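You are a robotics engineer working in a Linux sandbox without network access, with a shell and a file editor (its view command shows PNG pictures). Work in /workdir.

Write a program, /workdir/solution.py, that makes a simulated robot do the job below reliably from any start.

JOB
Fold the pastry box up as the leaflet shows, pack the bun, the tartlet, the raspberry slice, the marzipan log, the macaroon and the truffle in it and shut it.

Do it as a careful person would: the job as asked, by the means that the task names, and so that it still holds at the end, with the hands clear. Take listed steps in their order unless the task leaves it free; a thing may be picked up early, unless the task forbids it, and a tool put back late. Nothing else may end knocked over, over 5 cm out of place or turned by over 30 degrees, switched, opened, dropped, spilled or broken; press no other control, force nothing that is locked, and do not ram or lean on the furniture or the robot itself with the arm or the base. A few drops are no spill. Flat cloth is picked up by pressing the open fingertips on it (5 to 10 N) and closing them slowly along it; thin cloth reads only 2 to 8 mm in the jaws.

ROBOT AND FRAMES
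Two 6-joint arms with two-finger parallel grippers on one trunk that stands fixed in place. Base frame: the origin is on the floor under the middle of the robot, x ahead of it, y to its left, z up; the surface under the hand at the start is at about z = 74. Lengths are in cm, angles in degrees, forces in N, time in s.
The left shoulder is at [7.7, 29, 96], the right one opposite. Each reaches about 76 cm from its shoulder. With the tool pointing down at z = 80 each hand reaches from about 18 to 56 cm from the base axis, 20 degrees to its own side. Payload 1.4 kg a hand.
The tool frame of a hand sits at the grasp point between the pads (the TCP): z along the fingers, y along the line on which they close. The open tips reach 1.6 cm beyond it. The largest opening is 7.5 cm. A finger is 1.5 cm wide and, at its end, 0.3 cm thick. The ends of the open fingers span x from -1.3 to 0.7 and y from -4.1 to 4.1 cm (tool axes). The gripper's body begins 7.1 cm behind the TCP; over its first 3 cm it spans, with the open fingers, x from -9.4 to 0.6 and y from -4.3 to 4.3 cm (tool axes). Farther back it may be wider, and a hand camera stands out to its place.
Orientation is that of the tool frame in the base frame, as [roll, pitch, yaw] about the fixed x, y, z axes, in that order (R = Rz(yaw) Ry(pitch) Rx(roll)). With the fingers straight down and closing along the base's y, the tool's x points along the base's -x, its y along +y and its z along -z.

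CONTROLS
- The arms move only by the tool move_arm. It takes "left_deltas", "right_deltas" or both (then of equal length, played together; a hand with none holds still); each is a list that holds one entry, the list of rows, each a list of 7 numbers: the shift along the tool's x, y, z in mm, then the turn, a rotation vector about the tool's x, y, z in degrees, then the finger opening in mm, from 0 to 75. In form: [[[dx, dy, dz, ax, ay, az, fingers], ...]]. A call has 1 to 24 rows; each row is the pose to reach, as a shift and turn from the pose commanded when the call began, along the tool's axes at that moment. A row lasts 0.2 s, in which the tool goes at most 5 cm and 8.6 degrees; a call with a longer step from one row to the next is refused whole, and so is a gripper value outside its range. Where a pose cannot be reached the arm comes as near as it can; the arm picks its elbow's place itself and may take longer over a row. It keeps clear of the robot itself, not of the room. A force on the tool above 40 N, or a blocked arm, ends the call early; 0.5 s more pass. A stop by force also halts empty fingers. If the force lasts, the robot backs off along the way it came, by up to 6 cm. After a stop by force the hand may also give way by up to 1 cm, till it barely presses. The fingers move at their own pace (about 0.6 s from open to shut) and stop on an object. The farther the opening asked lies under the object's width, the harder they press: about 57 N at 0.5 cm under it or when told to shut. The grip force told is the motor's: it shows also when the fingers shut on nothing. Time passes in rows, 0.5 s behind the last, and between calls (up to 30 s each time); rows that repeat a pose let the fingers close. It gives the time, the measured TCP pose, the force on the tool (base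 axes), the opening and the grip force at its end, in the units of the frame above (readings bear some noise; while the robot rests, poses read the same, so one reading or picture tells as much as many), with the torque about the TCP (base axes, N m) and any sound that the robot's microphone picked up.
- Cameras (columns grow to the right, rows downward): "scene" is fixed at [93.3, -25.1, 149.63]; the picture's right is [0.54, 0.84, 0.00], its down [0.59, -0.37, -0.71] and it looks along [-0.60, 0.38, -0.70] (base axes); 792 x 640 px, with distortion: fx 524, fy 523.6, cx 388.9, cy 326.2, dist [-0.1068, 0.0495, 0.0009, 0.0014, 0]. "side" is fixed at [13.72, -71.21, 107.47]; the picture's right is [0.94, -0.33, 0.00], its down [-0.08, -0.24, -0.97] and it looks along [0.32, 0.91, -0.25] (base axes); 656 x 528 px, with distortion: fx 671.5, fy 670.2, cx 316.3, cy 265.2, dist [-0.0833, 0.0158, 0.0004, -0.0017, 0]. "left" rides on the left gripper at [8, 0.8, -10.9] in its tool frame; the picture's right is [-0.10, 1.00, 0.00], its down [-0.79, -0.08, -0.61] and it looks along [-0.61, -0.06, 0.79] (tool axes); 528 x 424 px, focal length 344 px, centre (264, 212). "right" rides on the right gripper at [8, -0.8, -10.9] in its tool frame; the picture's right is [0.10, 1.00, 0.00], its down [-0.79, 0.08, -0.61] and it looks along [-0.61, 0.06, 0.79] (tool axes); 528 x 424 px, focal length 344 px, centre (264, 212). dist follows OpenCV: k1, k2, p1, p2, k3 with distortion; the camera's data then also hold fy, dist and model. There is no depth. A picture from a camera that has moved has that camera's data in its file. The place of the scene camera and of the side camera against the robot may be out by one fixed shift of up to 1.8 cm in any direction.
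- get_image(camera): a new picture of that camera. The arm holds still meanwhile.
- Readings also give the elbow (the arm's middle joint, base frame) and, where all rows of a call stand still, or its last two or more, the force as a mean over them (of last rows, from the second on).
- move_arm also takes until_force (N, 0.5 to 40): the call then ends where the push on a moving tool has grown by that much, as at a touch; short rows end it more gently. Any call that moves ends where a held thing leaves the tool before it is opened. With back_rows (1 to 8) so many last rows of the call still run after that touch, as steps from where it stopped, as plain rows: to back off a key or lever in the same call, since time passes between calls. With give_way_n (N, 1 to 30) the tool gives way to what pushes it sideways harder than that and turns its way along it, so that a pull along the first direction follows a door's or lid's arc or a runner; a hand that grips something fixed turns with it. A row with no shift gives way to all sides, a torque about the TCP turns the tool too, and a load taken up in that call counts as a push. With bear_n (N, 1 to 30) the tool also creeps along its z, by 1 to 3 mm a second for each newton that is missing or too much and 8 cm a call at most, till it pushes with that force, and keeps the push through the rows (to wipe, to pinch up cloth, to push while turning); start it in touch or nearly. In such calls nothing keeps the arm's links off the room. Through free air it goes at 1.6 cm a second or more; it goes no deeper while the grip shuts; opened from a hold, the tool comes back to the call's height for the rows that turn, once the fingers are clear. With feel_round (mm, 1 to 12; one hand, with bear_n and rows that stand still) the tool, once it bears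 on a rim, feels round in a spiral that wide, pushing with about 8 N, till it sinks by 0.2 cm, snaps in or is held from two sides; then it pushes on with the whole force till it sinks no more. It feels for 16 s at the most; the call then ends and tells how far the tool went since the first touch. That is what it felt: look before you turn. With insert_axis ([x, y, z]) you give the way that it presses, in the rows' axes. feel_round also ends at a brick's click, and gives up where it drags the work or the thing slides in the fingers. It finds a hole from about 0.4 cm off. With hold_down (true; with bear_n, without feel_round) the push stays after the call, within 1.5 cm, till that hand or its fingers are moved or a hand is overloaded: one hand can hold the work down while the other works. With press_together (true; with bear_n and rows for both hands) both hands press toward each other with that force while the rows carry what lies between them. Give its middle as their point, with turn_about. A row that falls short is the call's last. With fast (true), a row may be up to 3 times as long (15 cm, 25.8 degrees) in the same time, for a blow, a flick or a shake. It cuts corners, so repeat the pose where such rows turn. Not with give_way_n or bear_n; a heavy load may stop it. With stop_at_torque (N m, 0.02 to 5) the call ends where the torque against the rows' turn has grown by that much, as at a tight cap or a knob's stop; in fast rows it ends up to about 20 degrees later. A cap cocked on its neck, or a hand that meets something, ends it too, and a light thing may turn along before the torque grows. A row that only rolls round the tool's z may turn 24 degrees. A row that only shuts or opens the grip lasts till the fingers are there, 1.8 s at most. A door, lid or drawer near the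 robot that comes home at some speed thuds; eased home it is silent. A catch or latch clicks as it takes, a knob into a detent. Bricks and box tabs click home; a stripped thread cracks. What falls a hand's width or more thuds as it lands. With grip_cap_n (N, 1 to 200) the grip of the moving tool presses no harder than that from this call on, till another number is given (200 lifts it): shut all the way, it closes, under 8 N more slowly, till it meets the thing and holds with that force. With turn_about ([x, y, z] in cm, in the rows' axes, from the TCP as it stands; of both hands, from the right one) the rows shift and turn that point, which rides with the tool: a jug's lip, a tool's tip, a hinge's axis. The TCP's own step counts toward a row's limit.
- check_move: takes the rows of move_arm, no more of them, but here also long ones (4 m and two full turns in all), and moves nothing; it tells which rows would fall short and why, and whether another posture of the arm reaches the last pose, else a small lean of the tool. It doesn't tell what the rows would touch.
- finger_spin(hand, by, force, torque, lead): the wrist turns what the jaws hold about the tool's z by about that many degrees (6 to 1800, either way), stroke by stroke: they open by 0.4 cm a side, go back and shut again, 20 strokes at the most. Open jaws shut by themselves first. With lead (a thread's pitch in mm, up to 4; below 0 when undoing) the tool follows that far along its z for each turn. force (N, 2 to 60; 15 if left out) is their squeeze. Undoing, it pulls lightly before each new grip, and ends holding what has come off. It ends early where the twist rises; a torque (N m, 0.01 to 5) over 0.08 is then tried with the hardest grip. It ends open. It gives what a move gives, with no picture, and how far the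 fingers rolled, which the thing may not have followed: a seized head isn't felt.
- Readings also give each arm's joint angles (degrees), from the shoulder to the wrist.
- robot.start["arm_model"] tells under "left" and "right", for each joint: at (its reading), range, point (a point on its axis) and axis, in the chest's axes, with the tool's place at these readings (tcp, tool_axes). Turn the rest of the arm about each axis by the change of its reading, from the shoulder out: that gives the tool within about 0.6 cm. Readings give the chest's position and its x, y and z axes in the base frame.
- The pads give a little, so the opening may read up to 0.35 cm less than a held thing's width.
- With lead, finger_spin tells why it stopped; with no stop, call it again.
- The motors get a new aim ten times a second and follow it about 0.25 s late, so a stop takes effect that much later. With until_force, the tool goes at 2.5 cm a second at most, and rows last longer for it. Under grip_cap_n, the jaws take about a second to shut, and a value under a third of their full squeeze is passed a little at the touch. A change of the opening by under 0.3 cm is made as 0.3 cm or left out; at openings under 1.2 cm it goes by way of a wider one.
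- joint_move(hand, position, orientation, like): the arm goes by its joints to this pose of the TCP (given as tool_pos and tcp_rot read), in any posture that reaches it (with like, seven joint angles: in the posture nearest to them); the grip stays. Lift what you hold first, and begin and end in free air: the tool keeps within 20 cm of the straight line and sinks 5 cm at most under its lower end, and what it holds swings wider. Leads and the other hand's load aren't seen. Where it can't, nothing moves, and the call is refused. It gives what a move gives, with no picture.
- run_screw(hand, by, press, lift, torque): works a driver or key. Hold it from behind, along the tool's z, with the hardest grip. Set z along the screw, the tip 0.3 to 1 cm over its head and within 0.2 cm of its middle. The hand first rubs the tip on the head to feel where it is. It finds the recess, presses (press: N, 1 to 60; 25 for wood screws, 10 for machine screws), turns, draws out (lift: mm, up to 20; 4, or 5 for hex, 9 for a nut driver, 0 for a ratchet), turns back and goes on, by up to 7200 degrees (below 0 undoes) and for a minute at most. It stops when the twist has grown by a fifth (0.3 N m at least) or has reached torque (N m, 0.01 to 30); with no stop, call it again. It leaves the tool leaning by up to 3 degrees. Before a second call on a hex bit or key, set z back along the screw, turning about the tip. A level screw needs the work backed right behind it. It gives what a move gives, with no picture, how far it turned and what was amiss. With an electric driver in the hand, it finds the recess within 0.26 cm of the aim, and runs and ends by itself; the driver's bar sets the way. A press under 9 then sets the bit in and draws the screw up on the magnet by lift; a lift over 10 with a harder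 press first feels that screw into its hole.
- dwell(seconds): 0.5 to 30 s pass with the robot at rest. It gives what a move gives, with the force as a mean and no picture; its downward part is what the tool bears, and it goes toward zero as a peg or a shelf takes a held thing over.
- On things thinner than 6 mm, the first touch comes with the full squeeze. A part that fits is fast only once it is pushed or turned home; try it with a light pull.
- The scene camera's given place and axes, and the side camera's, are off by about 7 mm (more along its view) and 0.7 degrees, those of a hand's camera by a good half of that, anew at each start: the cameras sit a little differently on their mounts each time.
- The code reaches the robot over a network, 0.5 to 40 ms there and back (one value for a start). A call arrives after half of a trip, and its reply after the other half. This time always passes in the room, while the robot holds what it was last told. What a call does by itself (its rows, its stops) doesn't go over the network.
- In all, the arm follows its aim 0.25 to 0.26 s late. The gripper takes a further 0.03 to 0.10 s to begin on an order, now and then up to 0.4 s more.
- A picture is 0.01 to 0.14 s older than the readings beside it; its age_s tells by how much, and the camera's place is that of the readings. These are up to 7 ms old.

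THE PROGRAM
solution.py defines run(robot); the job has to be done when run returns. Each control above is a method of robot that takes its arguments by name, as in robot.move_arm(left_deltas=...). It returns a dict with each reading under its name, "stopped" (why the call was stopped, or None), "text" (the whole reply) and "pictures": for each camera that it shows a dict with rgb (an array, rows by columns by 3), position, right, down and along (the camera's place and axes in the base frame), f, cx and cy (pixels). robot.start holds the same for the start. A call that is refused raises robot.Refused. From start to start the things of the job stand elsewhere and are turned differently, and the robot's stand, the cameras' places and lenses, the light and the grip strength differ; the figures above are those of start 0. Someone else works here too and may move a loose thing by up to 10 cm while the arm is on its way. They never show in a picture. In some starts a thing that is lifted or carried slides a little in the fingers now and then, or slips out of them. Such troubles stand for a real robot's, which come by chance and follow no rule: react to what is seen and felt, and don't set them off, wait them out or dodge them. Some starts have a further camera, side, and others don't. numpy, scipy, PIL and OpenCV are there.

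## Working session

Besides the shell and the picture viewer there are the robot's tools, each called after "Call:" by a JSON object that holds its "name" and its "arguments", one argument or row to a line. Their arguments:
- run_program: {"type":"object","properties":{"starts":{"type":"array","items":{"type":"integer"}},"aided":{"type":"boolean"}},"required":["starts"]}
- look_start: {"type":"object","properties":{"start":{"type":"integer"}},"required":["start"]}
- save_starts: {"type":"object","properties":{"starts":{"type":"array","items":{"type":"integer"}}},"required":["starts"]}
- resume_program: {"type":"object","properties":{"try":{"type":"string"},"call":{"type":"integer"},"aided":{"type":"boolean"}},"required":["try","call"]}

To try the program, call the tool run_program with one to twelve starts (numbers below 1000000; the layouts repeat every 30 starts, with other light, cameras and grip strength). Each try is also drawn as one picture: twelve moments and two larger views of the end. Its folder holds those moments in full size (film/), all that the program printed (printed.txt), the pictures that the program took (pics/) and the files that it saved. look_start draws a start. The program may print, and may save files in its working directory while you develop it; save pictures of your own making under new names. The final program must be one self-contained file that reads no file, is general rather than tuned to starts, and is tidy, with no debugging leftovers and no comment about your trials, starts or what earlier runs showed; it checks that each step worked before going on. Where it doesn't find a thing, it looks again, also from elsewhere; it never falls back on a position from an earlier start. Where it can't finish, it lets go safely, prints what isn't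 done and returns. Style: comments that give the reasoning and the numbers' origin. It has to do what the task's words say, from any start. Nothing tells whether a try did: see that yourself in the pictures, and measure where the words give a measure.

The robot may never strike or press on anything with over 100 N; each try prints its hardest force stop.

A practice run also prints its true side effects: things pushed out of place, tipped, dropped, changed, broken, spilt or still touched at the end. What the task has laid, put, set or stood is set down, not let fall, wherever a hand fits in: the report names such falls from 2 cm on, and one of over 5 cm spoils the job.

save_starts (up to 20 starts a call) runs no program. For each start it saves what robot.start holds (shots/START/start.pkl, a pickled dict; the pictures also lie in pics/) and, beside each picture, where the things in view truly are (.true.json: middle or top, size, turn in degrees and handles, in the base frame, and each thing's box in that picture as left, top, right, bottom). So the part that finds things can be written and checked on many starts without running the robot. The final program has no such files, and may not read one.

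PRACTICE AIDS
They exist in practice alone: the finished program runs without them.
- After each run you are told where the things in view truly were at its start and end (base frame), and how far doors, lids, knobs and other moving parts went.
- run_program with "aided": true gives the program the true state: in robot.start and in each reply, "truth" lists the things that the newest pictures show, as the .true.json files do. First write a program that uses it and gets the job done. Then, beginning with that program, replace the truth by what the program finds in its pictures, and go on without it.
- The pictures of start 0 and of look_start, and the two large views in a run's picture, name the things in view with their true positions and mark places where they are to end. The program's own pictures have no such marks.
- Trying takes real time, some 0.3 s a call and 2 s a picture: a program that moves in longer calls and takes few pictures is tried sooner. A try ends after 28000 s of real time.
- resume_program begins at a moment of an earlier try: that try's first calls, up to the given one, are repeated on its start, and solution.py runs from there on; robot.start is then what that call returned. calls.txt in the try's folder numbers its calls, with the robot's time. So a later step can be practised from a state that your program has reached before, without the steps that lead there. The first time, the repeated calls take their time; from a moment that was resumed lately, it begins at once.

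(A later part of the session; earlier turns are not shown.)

Call:
{"name": "run_program", "arguments": {
  "starts": [5010,5012,5014,5016,5017,5019,5022,5023,5024,5025,5028,5031]
}}

```text
start 5010: the program ran to its end; ended at 1972 s after 836 calls; force stops 0; side effects: none; picture: runs/128_start5010/film.png
truly, at the start (base frame, cm): pastry box middle [32.1, 24.5, 74.1], turned -8.0 degrees; bun middle [49.1, -23.4, 75.8], turned 162.0 degrees; pastry box inside top [32.1, 24.6, 74.3], turned -8.0 degrees; tartlet middle [40.0, -20.3, 75.6], turned 162.0 degrees; raspberry slice middle [51.8, -15.3, 75.7], turned 162.0 degrees; marzipan log middle [42.7, -12.3, 75.9], turned 162.0 degrees; macaroon middle [54.5, -7.2, 75.9], turned 162.0 degrees; truffle middle [45.4, -4.2, 75.9], turned 162.0 degrees; pastry box wall top middle [30.3, 11.3, 74.1], turned to -0.0 degrees (shut 90.0, open 0.0); pastry box inner wall middle [30.0, 8.6, 74.1], turned to -0.0 degrees (shut 90.0, open 0.0); pastry box front wall middle [30.7, 14.0, 74.1], turned to -0.0 degrees (shut 90.0, open 0.0); pastry box left front ear middle [19.2, 15.4, 74.1], turned to -0.0 degrees (shut 90.0, open 0.0); pastry box left side middle [20.7, 26.0, 74.1], turned to 0.0 degrees (shut 90.0, open 0.0); pastry box right front ear middle [42.1, 12.3, 74.1], turned to -0.0 degrees (shut 90.0, open 0.0); pastry board middle [47.2, -13.8, 74.4], turned 162.0 degrees; pastry box right side middle [43.6, 22.9, 74.1], turned to 0.0 degrees (shut 90.0, open 0.0)
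truly, at the end (base frame, cm): pastry box middle [36.6, 16.0, 74.1], turned 2.0 degrees; bun middle [32.6, 18.4, 75.3], turned -155.0 degrees; pastry box inside top [36.6, 16.1, 74.3], turned 2.0 degrees; tartlet middle [32.8, 12.4, 75.1], turned -128.0 degrees; raspberry slice middle [37.8, 12.3, 75.2], turned -90.0 degrees; marzipan log middle [37.6, 18.8, 75.4], turned -99.0 degrees; macaroon middle [42.2, 17.5, 75.4], turned -148.0 degrees; truffle middle [42.1, 12.3, 75.4], turned -152.0 degrees; pastry box left back ear middle [30.0, 23.6, 76.5], turned to 89.4 degrees (shut 90.0, open 0.0); pastry box back wall middle [36.4, 24.2, 76.6], turned to 87.4 degrees (shut 90.0, open 0.0); pastry box right back ear middle [42.9, 24.0, 76.6], turned to 89.5 degrees (shut 90.0, open 0.0); pastry box left lid wing middle [28.0, 16.2, 77.0], turned to 92.0 degrees (shut 90.0, open 0.0); pastry box lid middle [36.6, 16.7, 78.8], turned to 93.4 degrees (shut 90.0, open 0.0); pastry box left side middle [27.5, 15.7, 76.6], turned to 90.5 degrees (shut 90.0, open 0.0); pastry box right lid wing middle [45.3, 16.6, 77.0], turned to 91.2 degrees (shut 90.0, open 0.0); pastry box right side middle [45.8, 16.2, 76.6], turned to 89.5 degrees (shut 90.0, open 0.0)
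truly, parts that move: pastry box wall top turns from 90 (shut) to 0 (open) degrees: -0 at the start, -0.2 to 106.6 on the way, 81 at the end; pastry box inner wall turns from 90 (shut) to 0 (open) degrees: -0 at the start, -3.2 to 110.1 on the way, 98 at the end; pastry box front wall turns from 90 (shut) to 0 (open) degrees: -0 at the start, -1.5 to 91.5 on the way, 89.5 at the end; pastry box left front ear turns from 90 (shut) to 0 (open) degrees: -0 at the start, -6.7 to 149.3 on the way, 89.6 at the end; pastry box left side turns from 90 (shut) to 0 (open) degrees: 0 at the start, 0 to 139.1 on the way, 90.5 at the end; pastry box right front ear turns from 90 (shut) to 0 (open) degrees: -0 at the start, -9.5 to 149.1 on the way, 89.6 at the end; pastry box right side turns from 90 (shut) to 0 (open) degrees: 0 at the start, 0 to 139.1 on the way, 89.5 at the end; pastry box back wall turns from 90 (shut) to 0 (open) degrees: -0 at the start, -0.9 to 90.5 on the way, 87.4 at the end
The box is folded, packed and shut.

start 5012: the program ran to its end; ended at 2032 s after 865 calls; force stops 0; side effects: none; picture: runs/128_start5012/film.png
truly, at the start (base frame, cm): pastry box middle [42.6, 13.8, 74.1], turned -84.0 degrees; bun middle [51.2, -19.1, 75.8], turned -117.0 degrees; pastry box inside top [42.8, 13.8, 74.3], turned -84.0 degrees; tartlet middle [46.8, -27.6, 75.6], turned -117.0 degrees; raspberry slice middle [43.6, -15.2, 75.7], turned -117.0 degrees; marzipan log middle [39.2, -23.7, 75.9], turned -117.0 degrees; macaroon middle [36.0, -11.3, 75.9], turned -117.0 degrees; truffle middle [31.7, -19.8, 75.9], turned -117.0 degrees; pastry box front wall middle [32.1, 12.6, 74.1], turned to -0.0 degrees (shut 90.0, open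 0.0); pastry box wall top middle [29.4, 12.3, 74.1], turned to -0.0 degrees (shut 90.0, open 0.0); pastry box right front ear middle [33.2, 1.1, 74.1], turned to -0.0 degrees (shut 90.0, open 0.0); pastry box inner wall middle [26.7, 12.0, 74.1], turned to 0.0 degrees (shut 90.0, open 0.0); pastry box right side middle [43.9, 2.3, 74.1], turned to 0.0 degrees (shut 90.0, open 0.0); pastry box left front ear middle [30.6, 24.1, 74.1], turned to -0.0 degrees (shut 90.0, open 0.0); pastry box left side middle [41.3, 25.3, 74.1], turned to 0.0 degrees (shut 90.0, open 0.0); pastry box back wall middle [53.1, 15.0, 74.1], turned to -0.0 degrees (shut 90.0, open 0.0)
truly, at the end (base frame, cm): pastry box middle [34.2, 16.6, 74.1], turned -1.0 degrees; bun middle [30.2, 19.6, 75.3], turned -39.0 degrees; pastry box inside top [34.2, 16.8, 74.3], turned -1.0 degrees; tartlet middle [30.2, 13.3, 75.1], turned -30.0 degrees; raspberry slice middle [35.3, 13.5, 75.2], turned -92.0 degrees; marzipan log middle [35.1, 20.2, 75.4], turned -90.0 degrees; macaroon middle [39.4, 18.7, 75.4], turned -61.0 degrees; truffle middle [39.6, 13.2, 75.4], turned -59.0 degrees; pastry box left back ear middle [27.9, 24.5, 76.6], turned to 89.4 degrees (shut 90.0, open 0.0); pastry box back wall middle [34.4, 24.9, 76.6], turned to 87.4 degrees (shut 90.0, open 0.0); pastry box right back ear middle [40.9, 24.3, 76.6], turned to 89.4 degrees (shut 90.0, open 0.0); pastry box left lid wing middle [25.6, 17.1, 77.1], turned to 90.0 degrees (shut 90.0, open 0.0); pastry box lid middle [34.3, 17.3, 78.9], turned to 92.7 degrees (shut 90.0, open 0.0); pastry box left side middle [25.1, 16.7, 76.6], turned to 89.5 degrees (shut 90.0, open 0.0); pastry board middle [41.4, -19.4, 74.4], turned -117.0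 degrees; pastry box right lid wing middle [42.9, 16.8, 77.1], turned to 90.2 degrees (shut 90.0, open 0.0)
truly, parts that move: pastry box front wall turns from 90 (shut) to 0 (open) degrees: -0 at the start, -3 to 90.8 on the way, 89.5 at the end; pastry box wall top turns from 90 (shut) to 0 (open) degrees: -0 at the start, -0.2 to 107.1 on the way, 81.2 at the end; pastry box right front ear turns from 90 (shut) to 0 (open) degrees: -0 at the start, -10 to 149.2 on the way, 89.6 at the end; pastry box inner wall turns from 90 (shut) to 0 (open) degrees: 0 at the start, -3.3 to 108.8 on the way, 97.8 at the end; pastry box right side turns from 90 (shut) to 0 (open) degrees: 0 at the start, 0 to 139.3 on the way, 89.5 at the end; pastry box left front ear turns from 90 (shut) to 0 (open) degrees: -0 at the start, -2.5 to 148.9 on the way, 89.6 at the end; pastry box left side turns from 90 (shut) to 0 (open) degrees: 0 at the start, 0 to 136.3 on the way, 89.5 at the end; pastry box back wall turns from 90 (shut) to 0 (open) degrees: -0 at the start, -0.5 to 90.5 on the way, 87.4 at the end
The box is folded, packed and shut.

start 5014: the program ran to its end; ended at 2031 s after 871 calls; force stops 1, the hardest at 40 N; side effects: none; picture: runs/128_start5014/film.png
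truly, at the start (base frame, cm): pastry box middle [43.9, 24.2, 74.1], turned -102.0 degrees; bun middle [55.9, 1.2, 75.8], turned -86.0 degrees; pastry box inside top [44.0, 24.2, 74.3], turned -102.0 degrees; tartlet middle [56.5, -8.4, 75.6], turned -86.0 degrees; raspberry slice middle [47.4, 0.7, 75.7], turned -86.0 degrees; marzipan log middle [48.1, -8.9, 75.9], turned -86.0 degrees; macaroon middle [39.0, 0.1, 75.9], turned -86.0 degrees; truffle middle [39.6, -9.5, 75.9], turned -86.0 degrees; pastry box right front ear middle [31.0, 15.1, 74.1], turned to -0.0 degrees (shut 90.0, open 0.0); pastry box wall top middle [30.9, 27.0, 74.1], turned to -0.0 degrees (shut 90.0, open 0.0); pastry box front wall middle [33.5, 26.4, 74.1], turned to -0.0 degrees (shut 90.0, open 0.0); pastry box right side middle [41.5, 12.9, 74.1], turned to 0.0 degrees (shut 90.0, open 0.0); pastry box inner wall middle [28.2, 27.5, 74.1], turned to -0.0 degrees (shut 90.0, open 0.0); pastry board middle [47.8, -4.1, 74.4], turned -86.0 degrees; pastry box right back ear middle [51.8, 10.7, 74.1], turned to 0.0 degrees (shut 90.0, open 0.0); pastry box left front ear middle [35.8, 37.7, 74.1], turned to -0.0 degrees (shut 90.0, open 0.0)
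truly, at the end (base frame, cm): pastry box middle [34.6, 17.3, 74.1], turned 1.0 degrees; bun middle [30.3, 20.7, 75.3], turned -36.0 degrees; pastry box inside top [34.6, 17.5, 74.3], turned 1.0 degrees; tartlet middle [30.4, 14.5, 75.1], turned -27.0 degrees; raspberry slice middle [35.5, 14.1, 75.2], turned -91.0 degrees; marzipan log middle [35.2, 20.9, 75.4], turned -101.0 degrees; macaroon middle [39.5, 19.4, 75.4], turned -49.0 degrees; truffle middle [39.8, 14.3, 75.4], turned -38.0 degrees; pastry box left back ear middle [28.0, 25.1, 76.6], turned to 89.5 degrees (shut 90.0, open 0.0); pastry box back wall middle [34.5, 25.6, 76.6], turned to 87.4 degrees (shut 90.0, open 0.0); pastry box right back ear middle [40.9, 25.2, 76.5], turned to 89.8 degrees (shut 90.0, open 0.0); pastry box left lid wing middle [25.9, 17.6, 77.1], turned to 91.0 degrees (shut 90.0, open 0.0); pastry box lid middle [34.6, 18.0, 78.9], turned to 92.9 degrees (shut 90.0, open 0.0); pastry box left side middle [25.4, 17.2, 76.6], turned to 89.5 degrees (shut 90.0, open 0.0); pastry box right lid wing middle [43.2, 17.8, 77.1], turned to 91.6 degrees (shut 90.0, open 0.0); pastry box right side middle [43.7, 17.4, 76.6], turned to 90.1 degrees (shut 90.0, open 0.0)
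truly, parts that move: pastry box right front ear turns from 90 (shut) to 0 (open) degrees: -0 at the start, -5.5 to 149.2 on the way, 89.6 at the end; pastry box wall top turns from 90 (shut) to 0 (open) degrees: -0 at the start, -0.2 to 107.2 on the way, 81.5 at the end; pastry box front wall turns from 90 (shut) to 0 (open) degrees: -0 at the start, -2.1 to 91.4 on the way, 89.5 at the end; pastry box right side turns from 90 (shut) to 0 (open) degrees: 0 at the start, 0 to 138.4 on the way, 90.1 at the end; pastry box inner wall turns from 90 (shut) to 0 (open) degrees: -0 at the start, -2.9 to 108.4 on the way, 97.6 at the end; pastry box right back ear turns from 90 (shut) to 0 (open) degrees: 0 at the start, -5.7 to 152.7 on the way, 89.8 at the end; pastry box left front ear turns from 90 (shut) to 0 (open) degrees: -0 at the start, -5.8 to 149 on the way, 89.6 at the end; pastry box back wall turns from 90 (shut) to 0 (open) degrees: -0 at the start, -0.6 to 90.5 on the way, 87.4 at the end
The box is folded, packed and shut.

start 5016: the program ran to its end; ended at 1831 s after 768 calls; force stops 0; side effects: none; picture: runs/128_start5016/film.png
truly, at the start (base frame, cm): pastry box middle [38.5, 13.4, 74.1], turned -102.0 degrees; bun middle [57.1, -29.4, 75.8], turned 174.0 degrees; pastry box inside top [38.6, 13.4, 74.3], turned -102.0 degrees; tartlet middle [47.6, -28.4, 75.6], turned 174.0 degrees; raspberry slice middle [58.0, -20.9, 75.7], turned 174.0 degrees; marzipan log middle [48.4, -20.0, 75.9], turned 174.0 degrees; macaroon middle [58.8, -12.4, 75.9], turned 174.0 degrees; truffle middle [49.2, -11.5, 75.9], turned 174.0 degrees; pastry box right front ear middle [25.6, 4.3, 74.1], turned to -0.0 degrees (shut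 90.0, open 0.0); pastry box right side middle [36.1, 2.1, 74.1], turned to 0.0 degrees (shut 90.0, open 0.0); pastry box front wall middle [28.1, 15.5, 74.1], turned to -0.0 degrees (shut 90.0, open 0.0); pastry box wall top middle [25.4, 16.1, 74.1], turned to -0.0 degrees (shut 90.0, open 0.0); pastry box inner wall middle [22.8, 16.6, 74.1], turned to 0.0 degrees (shut 90.0, open 0.0); pastry board middle [53.2, -20.4, 74.4], turned 174.0 degrees; pastry box right back ear middle [46.4, 0.0, 74.1], turned to 0.0 degrees (shut 90.0, open 0.0); pastry box left front ear middle [30.3, 26.9, 74.1], turned to -0.0 degrees (shut 90.0, open 0.0)
truly, at the end (base frame, cm): pastry box middle [37.2, 15.6, 74.1], turned 2.0 degrees; bun middle [33.2, 18.6, 75.3], turned -95.0 degrees; pastry box inside top [37.2, 15.8, 74.3], turned 2.0 degrees; tartlet middle [33.2, 12.3, 75.1], turned -97.0 degrees; raspberry slice middle [38.4, 12.7, 75.2], turned -89.0 degrees; marzipan log middle [38.1, 19.1, 75.4], turned -99.0 degrees; macaroon middle [42.9, 18.1, 75.4], turned -127.0 degrees; truffle middle [42.8, 12.2, 75.4], turned -119.0 degrees; pastry box left back ear middle [30.6, 23.2, 76.5], turned to 89.6 degrees (shut 90.0, open 0.0); pastry box back wall middle [37.0, 23.9, 76.6], turned to 87.4 degrees (shut 90.0, open 0.0); pastry box right back ear middle [43.5, 23.6, 76.6], turned to 89.4 degrees (shut 90.0, open 0.0); pastry box left lid wing middle [28.5, 15.7, 77.1], turned to 89.5 degrees (shut 90.0, open 0.0); pastry box lid middle [37.2, 16.3, 79.0], turned to 92.5 degrees (shut 90.0, open 0.0); pastry box left side middle [28.1, 15.3, 76.6], turned to 89.9 degrees (shut 90.0, open 0.0); pastry box right lid wing middle [45.9, 16.2, 77.1], turned to 91.6 degrees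 (shut 90.0, open 0.0); pastry box right side middle [46.4, 15.8, 76.6], turned to 89.5 degrees (shut 90.0, open 0.0)
truly, parts that move: pastry box right front ear turns from 90 (shut) to 0 (open) degrees: -0 at the start, -5.4 to 149.1 on the way, 89.7 at the end; pastry box right side turns from 90 (shut) to 0 (open) degrees: 0 at the start, 0 to 138.3 on the way, 89.5 at the end; pastry box front wall turns from 90 (shut) to 0 (open) degrees: -0 at the start, -2.8 to 90.8 on the way, 89.5 at the end; pastry box wall top turns from 90 (shut) to 0 (open) degrees: -0 at the start, -0.3 to 106.4 on the way, 81.1 at the end; pastry box inner wall turns from 90 (shut) to 0 (open) degrees: 0 at the start, -2.9 to 109.7 on the way, 98 at the end; pastry box right back ear turns from 90 (shut) to 0 (open) degrees: 0 at the start, -5.6 to 152.1 on the way, 89.4 at the end; pastry box left front ear turns from 90 (shut) to 0 (open) degrees: -0 at the start, -5.2 to 149.2 on the way, 89.6 at the end; pastry box back wall turns from 90 (shut) to 0 (open) degrees: -0 at the start, -0.7 to 90.5 on the way, 87.4 at the end
The box is folded, packed and shut.

start 5017: the program ran to its end; ended at 1971 s after 847 calls; force stops 1, the hardest at 40 N; side effects: none; picture: runs/128_start5017/film.png
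truly, at the start (base frame, cm): pastry box middle [34.0, 19.3, 74.1], turned 24.0 degrees; bun middle [58.5, -15.4, 75.8], turned -63.0 degrees; pastry box inside top [33.9, 19.5, 74.3], turned 24.0 degrees; tartlet middle [62.8, -23.9, 75.6], turned -63.0 degrees; raspberry slice middle [50.9, -19.2, 75.7], turned -63.0 degrees; marzipan log middle [55.3, -27.8, 75.9], turned -63.0 degrees; macaroon middle [43.3, -23.1, 75.9], turned -63.0 degrees; truffle middle [47.7, -31.7, 75.9], turned -63.0 degrees; pastry box left front ear middle [27.8, 4.8, 74.1], turned to -0.0 degrees (shut 90.0, open 0.0); pastry box left side middle [23.4, 14.6, 74.1], turned to 0.0 degrees (shut 90.0, open 0.0); pastry box front wall middle [38.3, 9.7, 74.1], turned to -0.0 degrees (shut 90.0, open 0.0); pastry box wall top middle [39.4, 7.2, 74.1], turned to -0.0 degrees (shut 90.0, open 0.0); pastry box inner wall middle [40.5, 4.7, 74.1], turned to -0.0 degrees (shut 90.0, open 0.0); pastry box left back ear middle [19.2, 24.3, 74.1], turned to 0.0 degrees (shut 90.0, open 0.0); pastry box right front ear middle [48.9, 14.2, 74.1], turned to -0.0 degrees (shut 90.0, open 0.0); pastry box back wall middle [29.7, 29.0, 74.1], turned to -0.0 degrees (shut 90.0, open 0.0)
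truly, at the end (base frame, cm): pastry box middle [34.3, 17.4, 74.1], turned 2.0 degrees; bun middle [30.0, 20.0, 75.3], turned 10.0 degrees; pastry box inside top [34.3, 17.6, 74.3], turned 2.0 degrees; tartlet middle [30.2, 14.1, 75.1], turned 19.0 degrees; raspberry slice middle [35.4, 14.3, 75.2], turned 90.0 degrees; marzipan log middle [35.0, 20.6, 75.4], turned 82.0 degrees; macaroon middle [39.2, 19.6, 75.4], turned 16.0 degrees; truffle middle [39.7, 14.4, 75.4], turned 28.0 degrees; pastry box left back ear middle [27.5, 25.0, 76.6], turned to 89.4 degrees (shut 90.0, open 0.0); pastry box back wall middle [34.0, 25.7, 76.6], turned to 87.3 degrees (shut 90.0, open 0.0); pastry box right back ear middle [40.5, 25.5, 76.6], turned to 89.4 degrees (shut 90.0, open 0.0); pastry box left lid wing middle [25.6, 17.4, 77.2], turned to 90.4 degrees (shut 90.0, open 0.0); pastry box lid middle [34.3, 18.1, 79.0], turned to 92.0 degrees (shut 90.0, open 0.0); pastry box left side middle [25.2, 17.0, 76.6], turned to 89.5 degrees (shut 90.0, open 0.0); pastry box right lid wing middle [43.0, 18.2, 77.2], turned to 89.5 degrees (shut 90.0, open 0.0); pastry box right side middle [43.5, 17.8, 76.6], turned to 89.5 degrees (shut 90.0, open 0.0)
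truly, parts that move: pastry box left front ear turns from 90 (shut) to 0 (open) degrees: -0 at the start, -3.6 to 148.6 on the way, 89.6 at the end; pastry box left side turns from 90 (shut) to 0 (open) degrees: 0 at the start, 0 to 137.1 on the way, 89.5 at the end; pastry box front wall turns from 90 (shut) to 0 (open) degrees: -0 at the start, -1.2 to 90.7 on the way, 89.5 at the end; pastry box wall top turns from 90 (shut) to 0 (open) degrees: -0 at the start, -0.2 to 107.8 on the way, 81.1 at the end; pastry box inner wall turns from 90 (shut) to 0 (open) degrees: -0 at the start, -3.5 to 108.9 on the way, 98 at the end; pastry box left back ear turns from 90 (shut) to 0 (open) degrees: 0 at the start, -3.7 to 151.7 on the way, 89.4 at the end; pastry box right front ear turns from 90 (shut) to 0 (open) degrees: -0 at the start, -8.4 to 149.7 on the way, 89.6 at the end; pastry box back wall turns from 90 (shut) to 0 (open) degrees: -0 at the start, -0.6 to 90.5 on the way, 87.3 at the end
The box is folded, packed and shut.

start 5019: the program ran to its end; ended at 2036 s after 859 calls; force stops 1, the hardest at 40 N; side effects: none; picture: runs/128_start5019/film.png
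truly, at the start (base frame, cm): pastry box middle [33.6, 20.1, 74.1], turned -109.0 degrees; bun middle [32.1, -15.8, 75.8], turned -20.0 degrees; pastry box inside top [33.8, 20.0, 74.3], turned -109.0 degrees; tartlet middle [41.1, -19.1, 75.6], turned -20.0 degrees; raspberry slice middle [29.2, -23.7, 75.7], turned -20.0 degrees; marzipan log middle [38.2, -27.0, 75.9], turned -20.0 degrees; macaroon middle [26.3, -31.7, 75.9], turned -20.0 degrees; truffle middle [35.3, -35.0, 75.9], turned -20.0 degrees; pastry board middle [33.7, -25.4, 74.4], turned -20.0 degrees; pastry box right side middle [29.9, 9.1, 74.1], turned to 0.0 degrees (shut 90.0, open 0.0); pastry box right back ear middle [39.9, 5.8, 74.1], turned to 0.0 degrees (shut 90.0, open 0.0); pastry box right front ear middle [19.7, 12.6, 74.1], turned to -0.0 degrees (shut 90.0, open 0.0); pastry box back wall middle [43.6, 16.7, 74.1], turned to -0.0 degrees (shut 90.0, open 0.0); pastry box front wall middle [23.6, 23.5, 74.1], turned to -0.0 degrees (shut 90.0, open 0.0); pastry box right lid wing middle [50.1, 3.4, 74.1], turned to 0.0 degrees (shut 90.0, open 0.0); pastry box wall top middle [21.0, 24.3, 74.1], turned to -0.0 degrees (shut 90.0, open 0.0)
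truly, at the end (base frame, cm): pastry box middle [37.7, 15.4, 74.1], turned 0.0 degrees; bun middle [33.5, 18.4, 75.3], turned 39.0 degrees; pastry box inside top [37.7, 15.5, 74.3], turned 0.0 degrees; tartlet middle [33.6, 12.3, 75.1], turned 36.0 degrees; raspberry slice middle [38.8, 12.3, 75.2], turned 87.0 degrees; marzipan log middle [38.6, 18.6, 75.4], turned 79.0 degrees; macaroon middle [42.8, 17.0, 75.4], turned 169.0 degrees; truffle middle [43.1, 11.9, 75.4], turned 78.0 degrees; pastry box left back ear middle [31.2, 23.3, 76.6], turned to 89.4 degrees (shut 90.0, open 0.0); pastry board middle [33.7, -25.4, 74.4], turned -20.0 degrees; pastry box back wall middle [37.7, 23.6, 76.6], turned to 87.4 degrees (shut 90.0, open 0.0); pastry box right back ear middle [44.2, 23.2, 76.6], turned to 89.4 degrees (shut 90.0, open 0.0); pastry box left lid wing middle [29.0, 15.9, 77.1], turned to 91.3 degrees (shut 90.0, open 0.0); pastry box left side middle [28.5, 15.4, 76.6], turned to 89.5 degrees (shut 90.0, open 0.0); pastry box lid middle [37.7, 16.1, 78.9], turned to 92.8 degrees (shut 90.0, open 0.0); pastry box leaflet middle [61.0, 52.3, 87.3], turned -89.0 degrees
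truly, parts that move: pastry box right side turns from 90 (shut) to 0 (open) degrees: 0 at the start, 0 to 138.6 on the way, 89.5 at the end; pastry box right back ear turns from 90 (shut) to 0 (open) degrees: 0 at the start, -6.1 to 152.4 on the way, 89.4 at the end; pastry box right front ear turns from 90 (shut) to 0 (open) degrees: -0 at the start, -5.9 to 149.2 on the way, 89.6 at the end; pastry box back wall turns from 90 (shut) to 0 (open) degrees: -0 at the start, -1.1 to 90.5 on the way, 87.4 at the end; pastry box front wall turns from 90 (shut) to 0 (open) degrees: -0 at the start, -2.9 to 90 on the way, 89.5 at the end; pastry box right lid wing turns from 90 (shut) to 0 (open) degrees: 0 at the start, 0 to 149.9 on the way, 89 at the end; pastry box wall top turns from 90 (shut) to 0 (open) degrees: -0 at the start, -0.3 to 107.5 on the way, 81 at the end; pastry box left side turns from 90 (shut) to 0 (open) degrees: 0 at the start, 0 to 138.7 on the way, 89.5 at the end
The box is folded, packed and shut.

start 5022: the program ran to its end; ended at 2065 s after 889 calls; force stops 1, the hardest at 40 N; side effects: none; picture: runs/128_start5022/film.png
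truly, at the start (base frame, cm): pastry box middle [40.7, 25.4, 74.1], turned -108.0 degrees; bun middle [37.6, -19.6, 75.8], turned 166.0 degrees; pastry box inside top [40.8, 25.3, 74.3], turned -108.0 degrees; tartlet middle [28.3, -17.3, 75.6], turned 166.0 degrees; raspberry slice middle [39.7, -11.4, 75.7], turned 166.0 degrees; marzipan log middle [30.4, -9.0, 75.9], turned 166.0 degrees; macaroon middle [41.8, -3.2, 75.9], turned 166.0 degrees; truffle middle [32.5, -0.8, 75.9], turned 166.0 degrees; pastry board middle [35.0, -10.2, 74.4], turned 166.0 degrees; pastry box right side middle [37.2, 14.3, 74.1], turned to 0.0 degrees (shut 90.0, open 0.0); pastry box right front ear middle [26.9, 17.6, 74.1], turned to -0.0 degrees (shut 90.0, open 0.0); pastry box right back ear middle [47.2, 11.2, 74.1], turned to 0.0 degrees (shut 90.0, open 0.0); pastry box front wall middle [30.6, 28.6, 74.1], turned to -0.0 degrees (shut 90.0, open 0.0); pastry box wall top middle [28.0, 29.4, 74.1], turned to -0.0 degrees (shut 90.0, open 0.0); pastry box inner wall middle [25.4, 30.2, 74.1], turned to 0.0 degrees (shut 90.0, open 0.0); pastry box back wall middle [50.8, 22.1, 74.1], turned to -0.0 degrees (shut 90.0, open 0.0)
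truly, at the end (base frame, cm): pastry box middle [34.7, 16.3, 74.1], turned 2.0 degrees; bun middle [30.6, 19.2, 75.3], turned -123.0 degrees; pastry box inside top [34.7, 16.5, 74.3], turned 2.0 degrees; tartlet middle [30.7, 13.2, 75.1], turned -164.0 degrees; raspberry slice middle [35.9, 13.3, 75.2], turned -91.0 degrees; marzipan log middle [35.4, 19.5, 75.4], turned -90.0 degrees; macaroon middle [39.8, 18.2, 75.4], turned -146.0 degrees; truffle middle [40.1, 13.1, 75.4], turned -154.0 degrees; pastry box left back ear middle [28.0, 24.0, 76.6], turned to 89.4 degrees (shut 90.0, open 0.0); pastry box back wall middle [34.5, 24.6, 76.6], turned to 87.4 degrees (shut 90.0, open 0.0); pastry box right back ear middle [40.9, 24.3, 76.5], turned to 89.4 degrees (shut 90.0, open 0.0); pastry box left lid wing middle [26.0, 16.5, 77.1], turned to 89.8 degrees (shut 90.0, open 0.0); pastry box lid middle [34.7, 17.0, 78.9], turned to 92.8 degrees (shut 90.0, open 0.0); pastry box left side middle [25.5, 16.1, 76.6], turned to 89.5 degrees (shut 90.0, open 0.0); pastry box right lid wing middle [43.4, 17.0, 77.1], turned to 90.9 degrees (shut 90.0, open 0.0); pastry box right side middle [43.9, 16.6, 76.6], turned to 90.0 degrees (shut 90.0, open 0.0)
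truly, parts that move: pastry box right side turns from 90 (shut) to 0 (open) degrees: 0 at the start, 0 to 140 on the way, 90 at the end; pastry box right front ear turns from 90 (shut) to 0 (open) degrees: -0 at the start, -8.1 to 149.3 on the way, 89.6 at the end; pastry box right back ear turns from 90 (shut) to 0 (open) degrees: 0 at the start, -8.4 to 152.6 on the way, 89.4 at the end; pastry box front wall turns from 90 (shut) to 0 (open) degrees: -0 at the start, -2.4 to 91.3 on the way, 89.5 at the end; pastry box wall top turns from 90 (shut) to 0 (open) degrees: -0 at the start, -0.2 to 107.3 on the way, 81.2 at the end; pastry box inner wall turns from 90 (shut) to 0 (open) degrees: 0 at the start, -3.2 to 109.1 on the way, 97.8 at the end; pastry box back wall turns from 90 (shut) to 0 (open) degrees: -0 at the start, -0.7 to 90.5 on the way, 87.4 at the end; pastry box right lid wing turns from 90 (shut) to 0 (open) degrees: 0 at the start, 0 to 152.8 on the way, 90.9 at the end
The box is folded, packed and shut.

start 5023: the program ran to its end; ended at 2208 s after 952 calls; force stops 2, the hardest at 40 N; side effects: none; picture: runs/128_start5023/film.png
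truly, at the start (base frame, cm): pastry box middle [45.7, 24.9, 74.1], turned -1.0 degrees; bun middle [53.2, -25.6, 75.8], turned 120.0 degrees; pastry box inside top [45.7, 25.0, 74.3], turned -1.0 degrees; tartlet middle [48.4, -17.3, 75.6], turned 120.0 degrees; raspberry slice middle [60.6, -21.3, 75.7], turned 120.0 degrees; marzipan log middle [55.7, -13.0, 75.9], turned 120.0 degrees; macaroon middle [67.9, -17.0, 75.9], turned 120.0 degrees; truffle middle [63.1, -8.7, 75.9], turned 120.0 degrees; pastry box left front ear middle [33.9, 14.4, 74.1], turned to -0.0 degrees (shut 90.0, open 0.0); pastry box wall top middle [45.3, 11.5, 74.1], turned to -0.0 degrees (shut 90.0, open 0.0); pastry box inner wall middle [45.3, 8.9, 74.1], turned to -0.0 degrees (shut 90.0, open 0.0); pastry box front wall middle [45.4, 14.3, 74.1], turned to -0.0 degrees (shut 90.0, open 0.0); pastry box left side middle [34.1, 25.2, 74.1], turned to 0.0 degrees (shut 90.0, open 0.0); pastry box right front ear middle [57.0, 13.8, 74.1], turned to -0.0 degrees (shut 90.0, open 0.0); pastry box left back ear middle [34.4, 35.7, 74.1], turned to 0.0 degrees (shut 90.0, open 0.0); pastry box back wall middle [46.0, 35.4, 74.1], turned to -0.0 degrees (shut 90.0, open 0.0)
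truly, at the end (base frame, cm): pastry box middle [37.4, 16.4, 74.1], turned 2.0 degrees; bun middle [33.3, 19.8, 75.3], turned -158.0 degrees; pastry box inside top [37.4, 16.6, 74.3], turned 2.0 degrees; tartlet middle [33.7, 13.1, 75.1], turned -170.0 degrees; raspberry slice middle [38.7, 13.4, 75.2], turned -91.0 degrees; marzipan log middle [38.2, 19.7, 75.4], turned -98.0 degrees; macaroon middle [42.9, 18.3, 75.4], turned -167.0 degrees; truffle middle [43.0, 12.8, 75.4], turned -173.0 degrees; pastry box left back ear middle [30.7, 24.0, 76.6], turned to 89.4 degrees (shut 90.0, open 0.0); pastry box back wall middle [37.1, 24.7, 76.6], turned to 87.4 degrees (shut 90.0, open 0.0); pastry box right back ear middle [43.6, 24.5, 76.6], turned to 89.5 degrees (shut 90.0, open 0.0); pastry box left lid wing middle [28.7, 16.5, 77.1], turned to 89.1 degrees (shut 90.0, open 0.0); pastry box lid middle [37.4, 17.1, 78.9], turned to 92.6 degrees (shut 90.0, open 0.0); pastry box left side middle [28.3, 16.1, 76.6], turned to 89.7 degrees (shut 90.0, open 0.0); pastry box right lid wing middle [46.2, 17.1, 77.1], turned to 88.5 degrees (shut 90.0, open 0.0); pastry box right side middle [46.6, 16.7, 76.6], turned to 89.5 degrees (shut 90.0, open 0.0)
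truly, parts that move: pastry box left front ear turns from 90 (shut) to 0 (open) degrees: -0 at the start, -2.1 to 148.8 on the way, 89.6 at the end; pastry box wall top turns from 90 (shut) to 0 (open) degrees: -0 at the start, -0.3 to 106.4 on the way, 81.3 at the end; pastry box inner wall turns from 90 (shut) to 0 (open) degrees: -0 at the start, -3.1 to 109 on the way, 97.8 at the end; pastry box front wall turns from 90 (shut) to 0 (open) degrees: -0 at the start, -1.2 to 90.8 on the way, 89.5 at the end; pastry box left side turns from 90 (shut) to 0 (open) degrees: 0 at the start, 0 to 136 on the way, 89.7 at the end; pastry box right front ear turns from 90 (shut) to 0 (open) degrees: -0 at the start, -9.7 to 149.3 on the way, 89.6 at the end; pastry box left back ear turns from 90 (shut) to 0 (open) degrees: 0 at the start, -2.2 to 151.5 on the way, 89.4 at the end; pastry box back wall turns from 90 (shut) to 0 (open) degrees: -0 at the start, -0.2 to 90.5 on the way, 87.4 at the end
The box is folded, packed and shut.

start 5024: the program ran to its end; ended at 1981 s after 845 calls; force stops 2, the hardest at 40 N; side effects: none; picture: runs/128_start5024/film.png
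truly, at the start (base frame, cm): pastry box middle [41.2, 24.8, 74.1], turned -86.0 degrees; bun middle [27.3, 1.1, 75.8], turned 9.0 degrees; pastry box inside top [41.3, 24.8, 74.3], turned -86.0 degrees; tartlet middle [36.8, 2.5, 75.6], turned 9.0 degrees; raspberry slice middle [28.6, -7.3, 75.7], turned 9.0 degrees; marzipan log middle [38.1, -5.9, 75.9], turned 9.0 degrees; macaroon middle [29.8, -15.7, 75.9], turned 9.0 degrees; truffle middle [39.3, -14.3, 75.9], turned 9.0 degrees; pastry box right front ear middle [31.3, 12.5, 74.1], turned to -0.0 degrees (shut 90.0, open 0.0); pastry board middle [33.3, -6.6, 74.4], turned 9.0 degrees; pastry box right side middle [42.0, 13.3, 74.1], turned to 0.0 degrees (shut 90.0, open 0.0); pastry box front wall middle [30.6, 24.0, 74.1], turned to -0.0 degrees (shut 90.0, open 0.0); pastry box wall top middle [27.9, 23.8, 74.1], turned to -0.0 degrees (shut 90.0, open 0.0); pastry box inner wall middle [25.2, 23.6, 74.1], turned to 0.0 degrees (shut 90.0, open 0.0); pastry box right back ear middle [52.5, 14.1, 74.1], turned to 0.0 degrees (shut 90.0, open 0.0); pastry box left front ear middle [29.6, 35.6, 74.1], turned to -0.0 degrees (shut 90.0, open 0.0)
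truly, at the end (base frame, cm): pastry box middle [34.4, 16.1, 74.1], turned 1.0 degrees; bun middle [30.2, 18.9, 75.3], turned 38.0 degrees; pastry box inside top [34.4, 16.2, 74.3], turned 1.0 degrees; tartlet middle [30.5, 12.8, 75.1], turned 47.0 degrees; raspberry slice middle [35.5, 13.0, 75.2], turned 88.0 degrees; marzipan log middle [35.3, 19.3, 75.4], turned 90.0 degrees; macaroon middle [39.5, 18.2, 75.4], turned 43.0 degrees; truffle middle [39.7, 12.8, 75.4], turned 77.0 degrees; pastry box left back ear middle [27.8, 23.8, 76.6], turned to 89.6 degrees (shut 90.0, open 0.0); pastry box back wall middle [34.3, 24.3, 76.6], turned to 87.4 degrees (shut 90.0, open 0.0); pastry box right back ear middle [40.8, 24.0, 76.6], turned to 89.4 degrees (shut 90.0, open 0.0); pastry box left lid wing middle [25.6, 16.4, 77.1], turned to 88.6 degrees (shut 90.0, open 0.0); pastry box lid middle [34.4, 16.8, 78.9], turned to 92.7 degrees (shut 90.0, open 0.0); pastry box left side middle [25.2, 16.0, 76.6], turned to 89.5 degrees (shut 90.0, open 0.0); pastry box right lid wing middle [43.0, 16.5, 77.1], turned to 92.5 degrees (shut 90.0, open 0.0); pastry box right side middle [43.6, 16.1, 76.6], turned to 89.5 degrees (shut 90.0, open 0.0)
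truly, parts that move: pastry box right front ear turns from 90 (shut) to 0 (open) degrees: -0 at the start, -6.7 to 149.3 on the way, 89.6 at the end; pastry box right side turns from 90 (shut) to 0 (open) degrees: 0 at the start, 0 to 139.1 on the way, 89.5 at the end; pastry box front wall turns from 90 (shut) to 0 (open) degrees: -0 at the start, -2.5 to 90.8 on the way, 89.5 at the end; pastry box wall top turns from 90 (shut) to 0 (open) degrees: -0 at the start, -0.2 to 107.8 on the way, 81.1 at the end; pastry box inner wall turns from 90 (shut) to 0 (open) degrees: 0 at the start, -3.1 to 108.6 on the way, 98 at the end; pastry box right back ear turns from 90 (shut) to 0 (open) degrees: 0 at the start, -6.8 to 152.3 on the way, 89.4 at the end; pastry box left front ear turns from 90 (shut) to 0 (open) degrees: -0 at the start, -6.2 to 148.8 on the way, 89.6 at the end; pastry box back wall turns from 90 (shut) to 0 (open) degrees: -0 at the start, -0.5 to 90.5 on the way, 87.4 at the end
The box is folded, packed and shut.

start 5025: the program ran to its end; ended at 2070 s after 891 calls; force stops 1, the hardest at 40 N; side effects: none; picture: runs/128_start5025/film.png
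truly, at the start (base frame, cm): pastry box middle [45.1, 24.0, 74.1], turned -93.0 degrees; bun middle [65.6, -10.1, 75.8], turned -114.0 degrees; pastry box inside top [45.3, 24.0, 74.3], turned -93.0 degrees; tartlet middle [61.8, -18.9, 75.6], turned -114.0 degrees; raspberry slice middle [57.9, -6.7, 75.7], turned -114.0 degrees; marzipan log middle [54.0, -15.5, 75.9], turned -114.0 degrees; macaroon middle [50.1, -3.3, 75.9], turned -114.0 degrees; truffle middle [46.2, -12.1, 75.9], turned -114.0 degrees; pastry box right front ear middle [33.8, 12.9, 74.1], turned to -0.0 degrees (shut 90.0, open 0.0); pastry box wall top middle [31.8, 24.6, 74.1], turned to -0.0 degrees (shut 90.0, open 0.0); pastry box inner wall middle [29.1, 24.7, 74.1], turned to 0.0 degrees (shut 90.0, open 0.0); pastry box front wall middle [34.6, 24.5, 74.1], turned to -0.0 degrees (shut 90.0, open 0.0); pastry box right side middle [44.6, 12.4, 74.1], turned to 0.0 degrees (shut 90.0, open 0.0); pastry box left front ear middle [35.0, 36.0, 74.1], turned to -0.0 degrees (shut 90.0, open 0.0); pastry box right back ear middle [55.1, 11.9, 74.1], turned to 0.0 degrees (shut 90.0, open 0.0); pastry box left side middle [45.7, 35.5, 74.1], turned to 0.0 degrees (shut 90.0, open 0.0)
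truly, at the end (base frame, cm): pastry box middle [35.8, 15.3, 74.1], turned -1.0 degrees; bun middle [31.8, 18.4, 75.3], turned -46.0 degrees; pastry box inside top [35.8, 15.5, 74.3], turned -1.0 degrees; tartlet middle [31.7, 12.0, 75.1], turned -35.0 degrees; raspberry slice middle [36.7, 12.3, 75.2], turned -92.0 degrees; marzipan log middle [36.6, 18.6, 75.4], turned -91.0 degrees; macaroon middle [41.0, 17.1, 75.4], turned -57.0 degrees; truffle middle [41.1, 11.6, 75.4], turned -47.0 degrees; pastry box left back ear middle [29.5, 23.3, 76.6], turned to 89.4 degrees (shut 90.0, open 0.0); pastry box back wall middle [35.9, 23.6, 76.6], turned to 87.4 degrees (shut 90.0, open 0.0); pastry box right back ear middle [42.4, 23.0, 76.6], turned to 89.5 degrees (shut 90.0, open 0.0); pastry box left lid wing middle [27.1, 15.9, 77.1], turned to 90.1 degrees (shut 90.0, open 0.0); pastry box left side middle [26.6, 15.5, 76.6], turned to 89.5 degrees (shut 90.0, open 0.0); pastry box lid middle [35.8, 16.0, 78.9], turned to 92.8 degrees (shut 90.0, open 0.0); pastry box right lid wing middle [44.6, 15.6, 77.1], turned to 88.8 degrees (shut 90.0, open 0.0); pastry box right side middle [45.0, 15.2, 76.6], turned to 89.5 degrees (shut 90.0, open 0.0)
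truly, parts that move: pastry box right front ear turns from 90 (shut) to 0 (open) degrees: -0 at the start, -9.6 to 149.6 on the way, 89.6 at the end; pastry box wall top turns from 90 (shut) to 0 (open) degrees: -0 at the start, -0.2 to 107.1 on the way, 81.3 at the end; pastry box inner wall turns from 90 (shut) to 0 (open) degrees: 0 at the start, -3.8 to 107.9 on the way, 97.8 at the end; pastry box front wall turns from 90 (shut) to 0 (open) degrees: -0 at the start, -2 to 89.9 on the way, 89.5 at the end; pastry box right side turns from 90 (shut) to 0 (open) degrees: 0 at the start, 0 to 139.1 on the way, 89.5 at the end; pastry box left front ear turns from 90 (shut) to 0 (open) degrees: -0 at the start, -2.1 to 148.7 on the way, 89.6 at the end; pastry box right back ear turns from 90 (shut) to 0 (open) degrees: 0 at the start, -9.5 to 152.8 on the way, 89.5 at the end; pastry box left side turns from 90 (shut) to 0 (open) degrees: 0 at the start, 0 to 136 on the way, 89.5 at the end
The box is folded, packed and shut.

start 5028: the program ran to its end; ended at 1951 s after 820 calls; force stops 0; side effects: none; picture: runs/128_start5028/film.png
truly, at the start (base frame, cm): pastry box middle [37.1, 5.6, 74.1], turned -80.0 degrees; bun middle [23.8, -33.2, 75.8], turned 103.0 degrees; pastry box inside top [37.2, 5.6, 74.3], turned -80.0 degrees; tartlet middle [21.6, -23.9, 75.6], turned 103.0 degrees; raspberry slice middle [32.1, -31.3, 75.7], turned 103.0 degrees; marzipan log middle [29.9, -21.9, 75.9], turned 103.0 degrees; macaroon middle [40.4, -29.3, 75.9], turned 103.0 degrees; truffle middle [38.2, -20.0, 75.9], turned 103.0 degrees; pastry box right front ear middle [28.4, -7.6, 74.1], turned to -0.0 degrees (shut 90.0, open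 0.0); pastry box front wall middle [26.6, 3.8, 74.1], turned to -0.0 degrees (shut 90.0, open 0.0); pastry box wall top middle [23.9, 3.4, 74.1], turned to -0.0 degrees (shut 90.0, open 0.0); pastry box inner wall middle [21.3, 2.9, 74.1], turned to -0.0 degrees (shut 90.0, open 0.0); pastry box right side middle [39.0, -5.8, 74.1], turned to 0.0 degrees (shut 90.0, open 0.0); pastry board middle [31.0, -26.6, 74.4], turned 103.0 degrees; pastry box left front ear middle [24.5, 15.2, 74.1], turned to -0.0 degrees (shut 90.0, open 0.0); pastry box left side middle [35.1, 17.0, 74.1], turned to 0.0 degrees (shut 90.0, open 0.0)
truly, at the end (base frame, cm): pastry box middle [35.3, 16.6, 74.1], turned 1.0 degrees; pastry box inside top [35.3, 16.7, 74.3], turned 1.0 degrees; raspberry slice middle [36.3, 13.2, 75.2], turned -91.0 degrees; marzipan log middle [36.0, 20.0, 75.4], turned 80.0 degrees; macaroon middle [40.5, 18.6, 75.4], turned -168.0 degrees; truffle middle [40.7, 13.1, 75.4], turned 171.0 degrees; pastry box left back ear middle [28.7, 24.3, 76.6], turned to 89.4 degrees (shut 90.0, open 0.0); pastry board middle [31.0, -26.6, 74.4], turned 103.0 degrees; pastry box back wall middle [35.2, 24.8, 76.6], turned to 87.4 degrees (shut 90.0, open 0.0); pastry box right back ear middle [41.6, 24.5, 76.6], turned to 89.4 degrees (shut 90.0, open 0.0); pastry box left lid wing middle [26.6, 16.8, 77.1], turned to 91.4 degrees (shut 90.0, open 0.0); pastry box lid middle [35.3, 17.3, 78.9], turned to 92.7 degrees (shut 90.0, open 0.0); pastry box left side middle [26.1, 16.4, 76.6], turned to 89.5 degrees (shut 90.0, open 0.0); pastry box right lid wing middle [44.0, 17.1, 77.1], turned to 90.2 degrees (shut 90.0, open 0.0); pastry box right side middle [44.5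, 16.7, 76.6], turned to 89.5 degrees (shut 90.0, open 0.0); pastry box leaflet middle [63.6, 48.3, 87.3], turned -89.0 degrees
truly, parts that move: pastry box right front ear turns from 90 (shut) to 0 (open) degrees: -0 at the start, -8.8 to 149.1 on the way, 89.6 at the end; pastry box front wall turns from 90 (shut) to 0 (open) degrees: -0 at the start, -2.6 to 90.7 on the way, 89.5 at the end; pastry box wall top turns from 90 (shut) to 0 (open) degrees: -0 at the start, -0.2 to 106.7 on the way, 81.1 at the end; pastry box inner wall turns from 90 (shut) to 0 (open) degrees: -0 at the start, -3.6 to 108.5 on the way, 97.9 at the end; pastry box right side turns from 90 (shut) to 0 (open) degrees: 0 at the start, 0 to 138.7 on the way, 89.5 at the end; pastry box left front ear turns from 90 (shut) to 0 (open) degrees: -0 at the start, -2.2 to 148.9 on the way, 89.6 at the end; pastry box left side turns from 90 (shut) to 0 (open) degrees: 0 at the start, 0 to 136.1 on the way, 89.5 at the end; pastry box back wall turns from 90 (shut) to 0 (open) degrees: -0 at the start, -0.8 to 90.6 on the way, 87.4 at the end
The box is folded, packed and shut.

start 5031: the program ran to its end; ended at 2478 s after 1073 calls; force stops 1, the hardest at 40 N; side effects: none; picture: runs/128_start5031/film.png
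truly, at the start (base frame, cm): pastry box middle [30.0, 27.5, 74.1], turned -27.0 degrees; bun middle [35.4, -11.1, 75.8], turned 99.0 degrees; pastry box inside top [30.1, 27.7, 74.3], turned -27.0 degrees; tartlet middle [33.8, -1.7, 75.6], turned 99.0 degrees; raspberry slice middle [43.8, -9.8, 75.7], turned 99.0 degrees; marzipan log middle [42.2, -0.3, 75.9], turned 99.0 degrees; macaroon middle [52.2, -8.4, 75.9], turned 99.0 degrees; truffle middle [50.6, 1.1, 75.9], turned 99.0 degrees; pastry box front wall middle [25.2, 18.1, 74.1], turned to -0.0 degrees (shut 90.0, open 0.0); pastry box wall top middle [24.0, 15.6, 74.1], turned to -0.0 degrees (shut 90.0, open 0.0); pastry box right front ear middle [35.5, 12.7, 74.1], turned to -0.0 degrees (shut 90.0, open 0.0); pastry box inner wall middle [22.8, 13.2, 74.1], turned to -0.0 degrees (shut 90.0, open 0.0); pastry box right side middle [40.3, 22.3, 74.1], turned to 0.0 degrees (shut 90.0, open 0.0); pastry box left front ear middle [14.8, 23.1, 74.1], turned to -0.0 degrees (shut 90.0, open 0.0); pastry box left side middle [19.7, 32.7, 74.1], turned to 0.0 degrees (shut 90.0, open 0.0); pastry box back wall middle [34.7, 37.0, 74.1], turned to -0.0 degrees (shut 90.0, open 0.0)
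truly, at the end (base frame, cm): pastry box middle [36.0, 16.0, 74.1], turned 1.0 degrees; bun middle [32.0, 18.9, 75.3], turned 159.0 degrees; pastry box inside top [36.0, 16.2, 74.3], turned 1.0 degrees; tartlet middle [32.1, 12.7, 75.1], turned 140.0 degrees; raspberry slice middle [37.1, 13.2, 75.2], turned 89.0 degrees; marzipan log middle [37.1, 19.8, 75.4], turned 80.0 degrees; macaroon middle [41.0, 18.1, 75.4], turned 155.0 degrees; truffle middle [41.5, 12.9, 75.4], turned 149.0 degrees; pastry box left back ear middle [29.4, 23.7, 76.6], turned to 89.4 degrees (shut 90.0, open 0.0); pastry box back wall middle [35.8, 24.3, 76.6], turned to 87.5 degrees (shut 90.0, open 0.0); pastry box right back ear middle [42.3, 24.0, 76.6], turned to 89.6 degrees (shut 90.0, open 0.0); pastry box left lid wing middle [27.4, 16.3, 76.9], turned to 91.5 degrees (shut 90.0, open 0.0); pastry box lid middle [36.0, 16.7, 78.7], turned to 94.1 degrees (shut 90.0, open 0.0); pastry box left side middle [26.9, 15.8, 76.6], turned to 89.6 degrees (shut 90.0, open 0.0); pastry box right lid wing middle [44.8, 16.7, 76.9], turned to 87.9 degrees (shut 90.0, open 0.0); pastry box right side middle [45.2, 16.2, 76.6], turned to 89.6 degrees (shut 90.0, open 0.0)
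truly, parts that move: pastry box front wall turns from 90 (shut) to 0 (open) degrees: -0 at the start, -4.5 to 91.4 on the way, 89.5 at the end; pastry box wall top turns from 90 (shut) to 0 (open) degrees: -0 at the start, -0.2 to 107.5 on the way, 81.2 at the end; pastry box right front ear turns from 90 (shut) to 0 (open) degrees: -0 at the start, -9.6 to 148.9 on the way, 89.6 at the end; pastry box inner wall turns from 90 (shut) to 0 (open) degrees: -0 at the start, -2.9 to 109.1 on the way, 97.9 at the end; pastry box right side turns from 90 (shut) to 0 (open) degrees: 0 at the start, 0 to 139.1 on the way, 89.6 at the end; pastry box left front ear turns from 90 (shut) to 0 (open) degrees: -0 at the start, -6.7 to 149 on the way, 89.6 at the end; pastry box left side turns from 90 (shut) to 0 (open) degrees: 0 at the start, 0 to 139.3 on the way, 89.6 at the end; pastry box back wall turns from 90 (shut) to 0 (open) degrees: -0 at the start, -0.7 to 90.6 on the way, 87.5 at the end
The box is folded, packed and shut.
```

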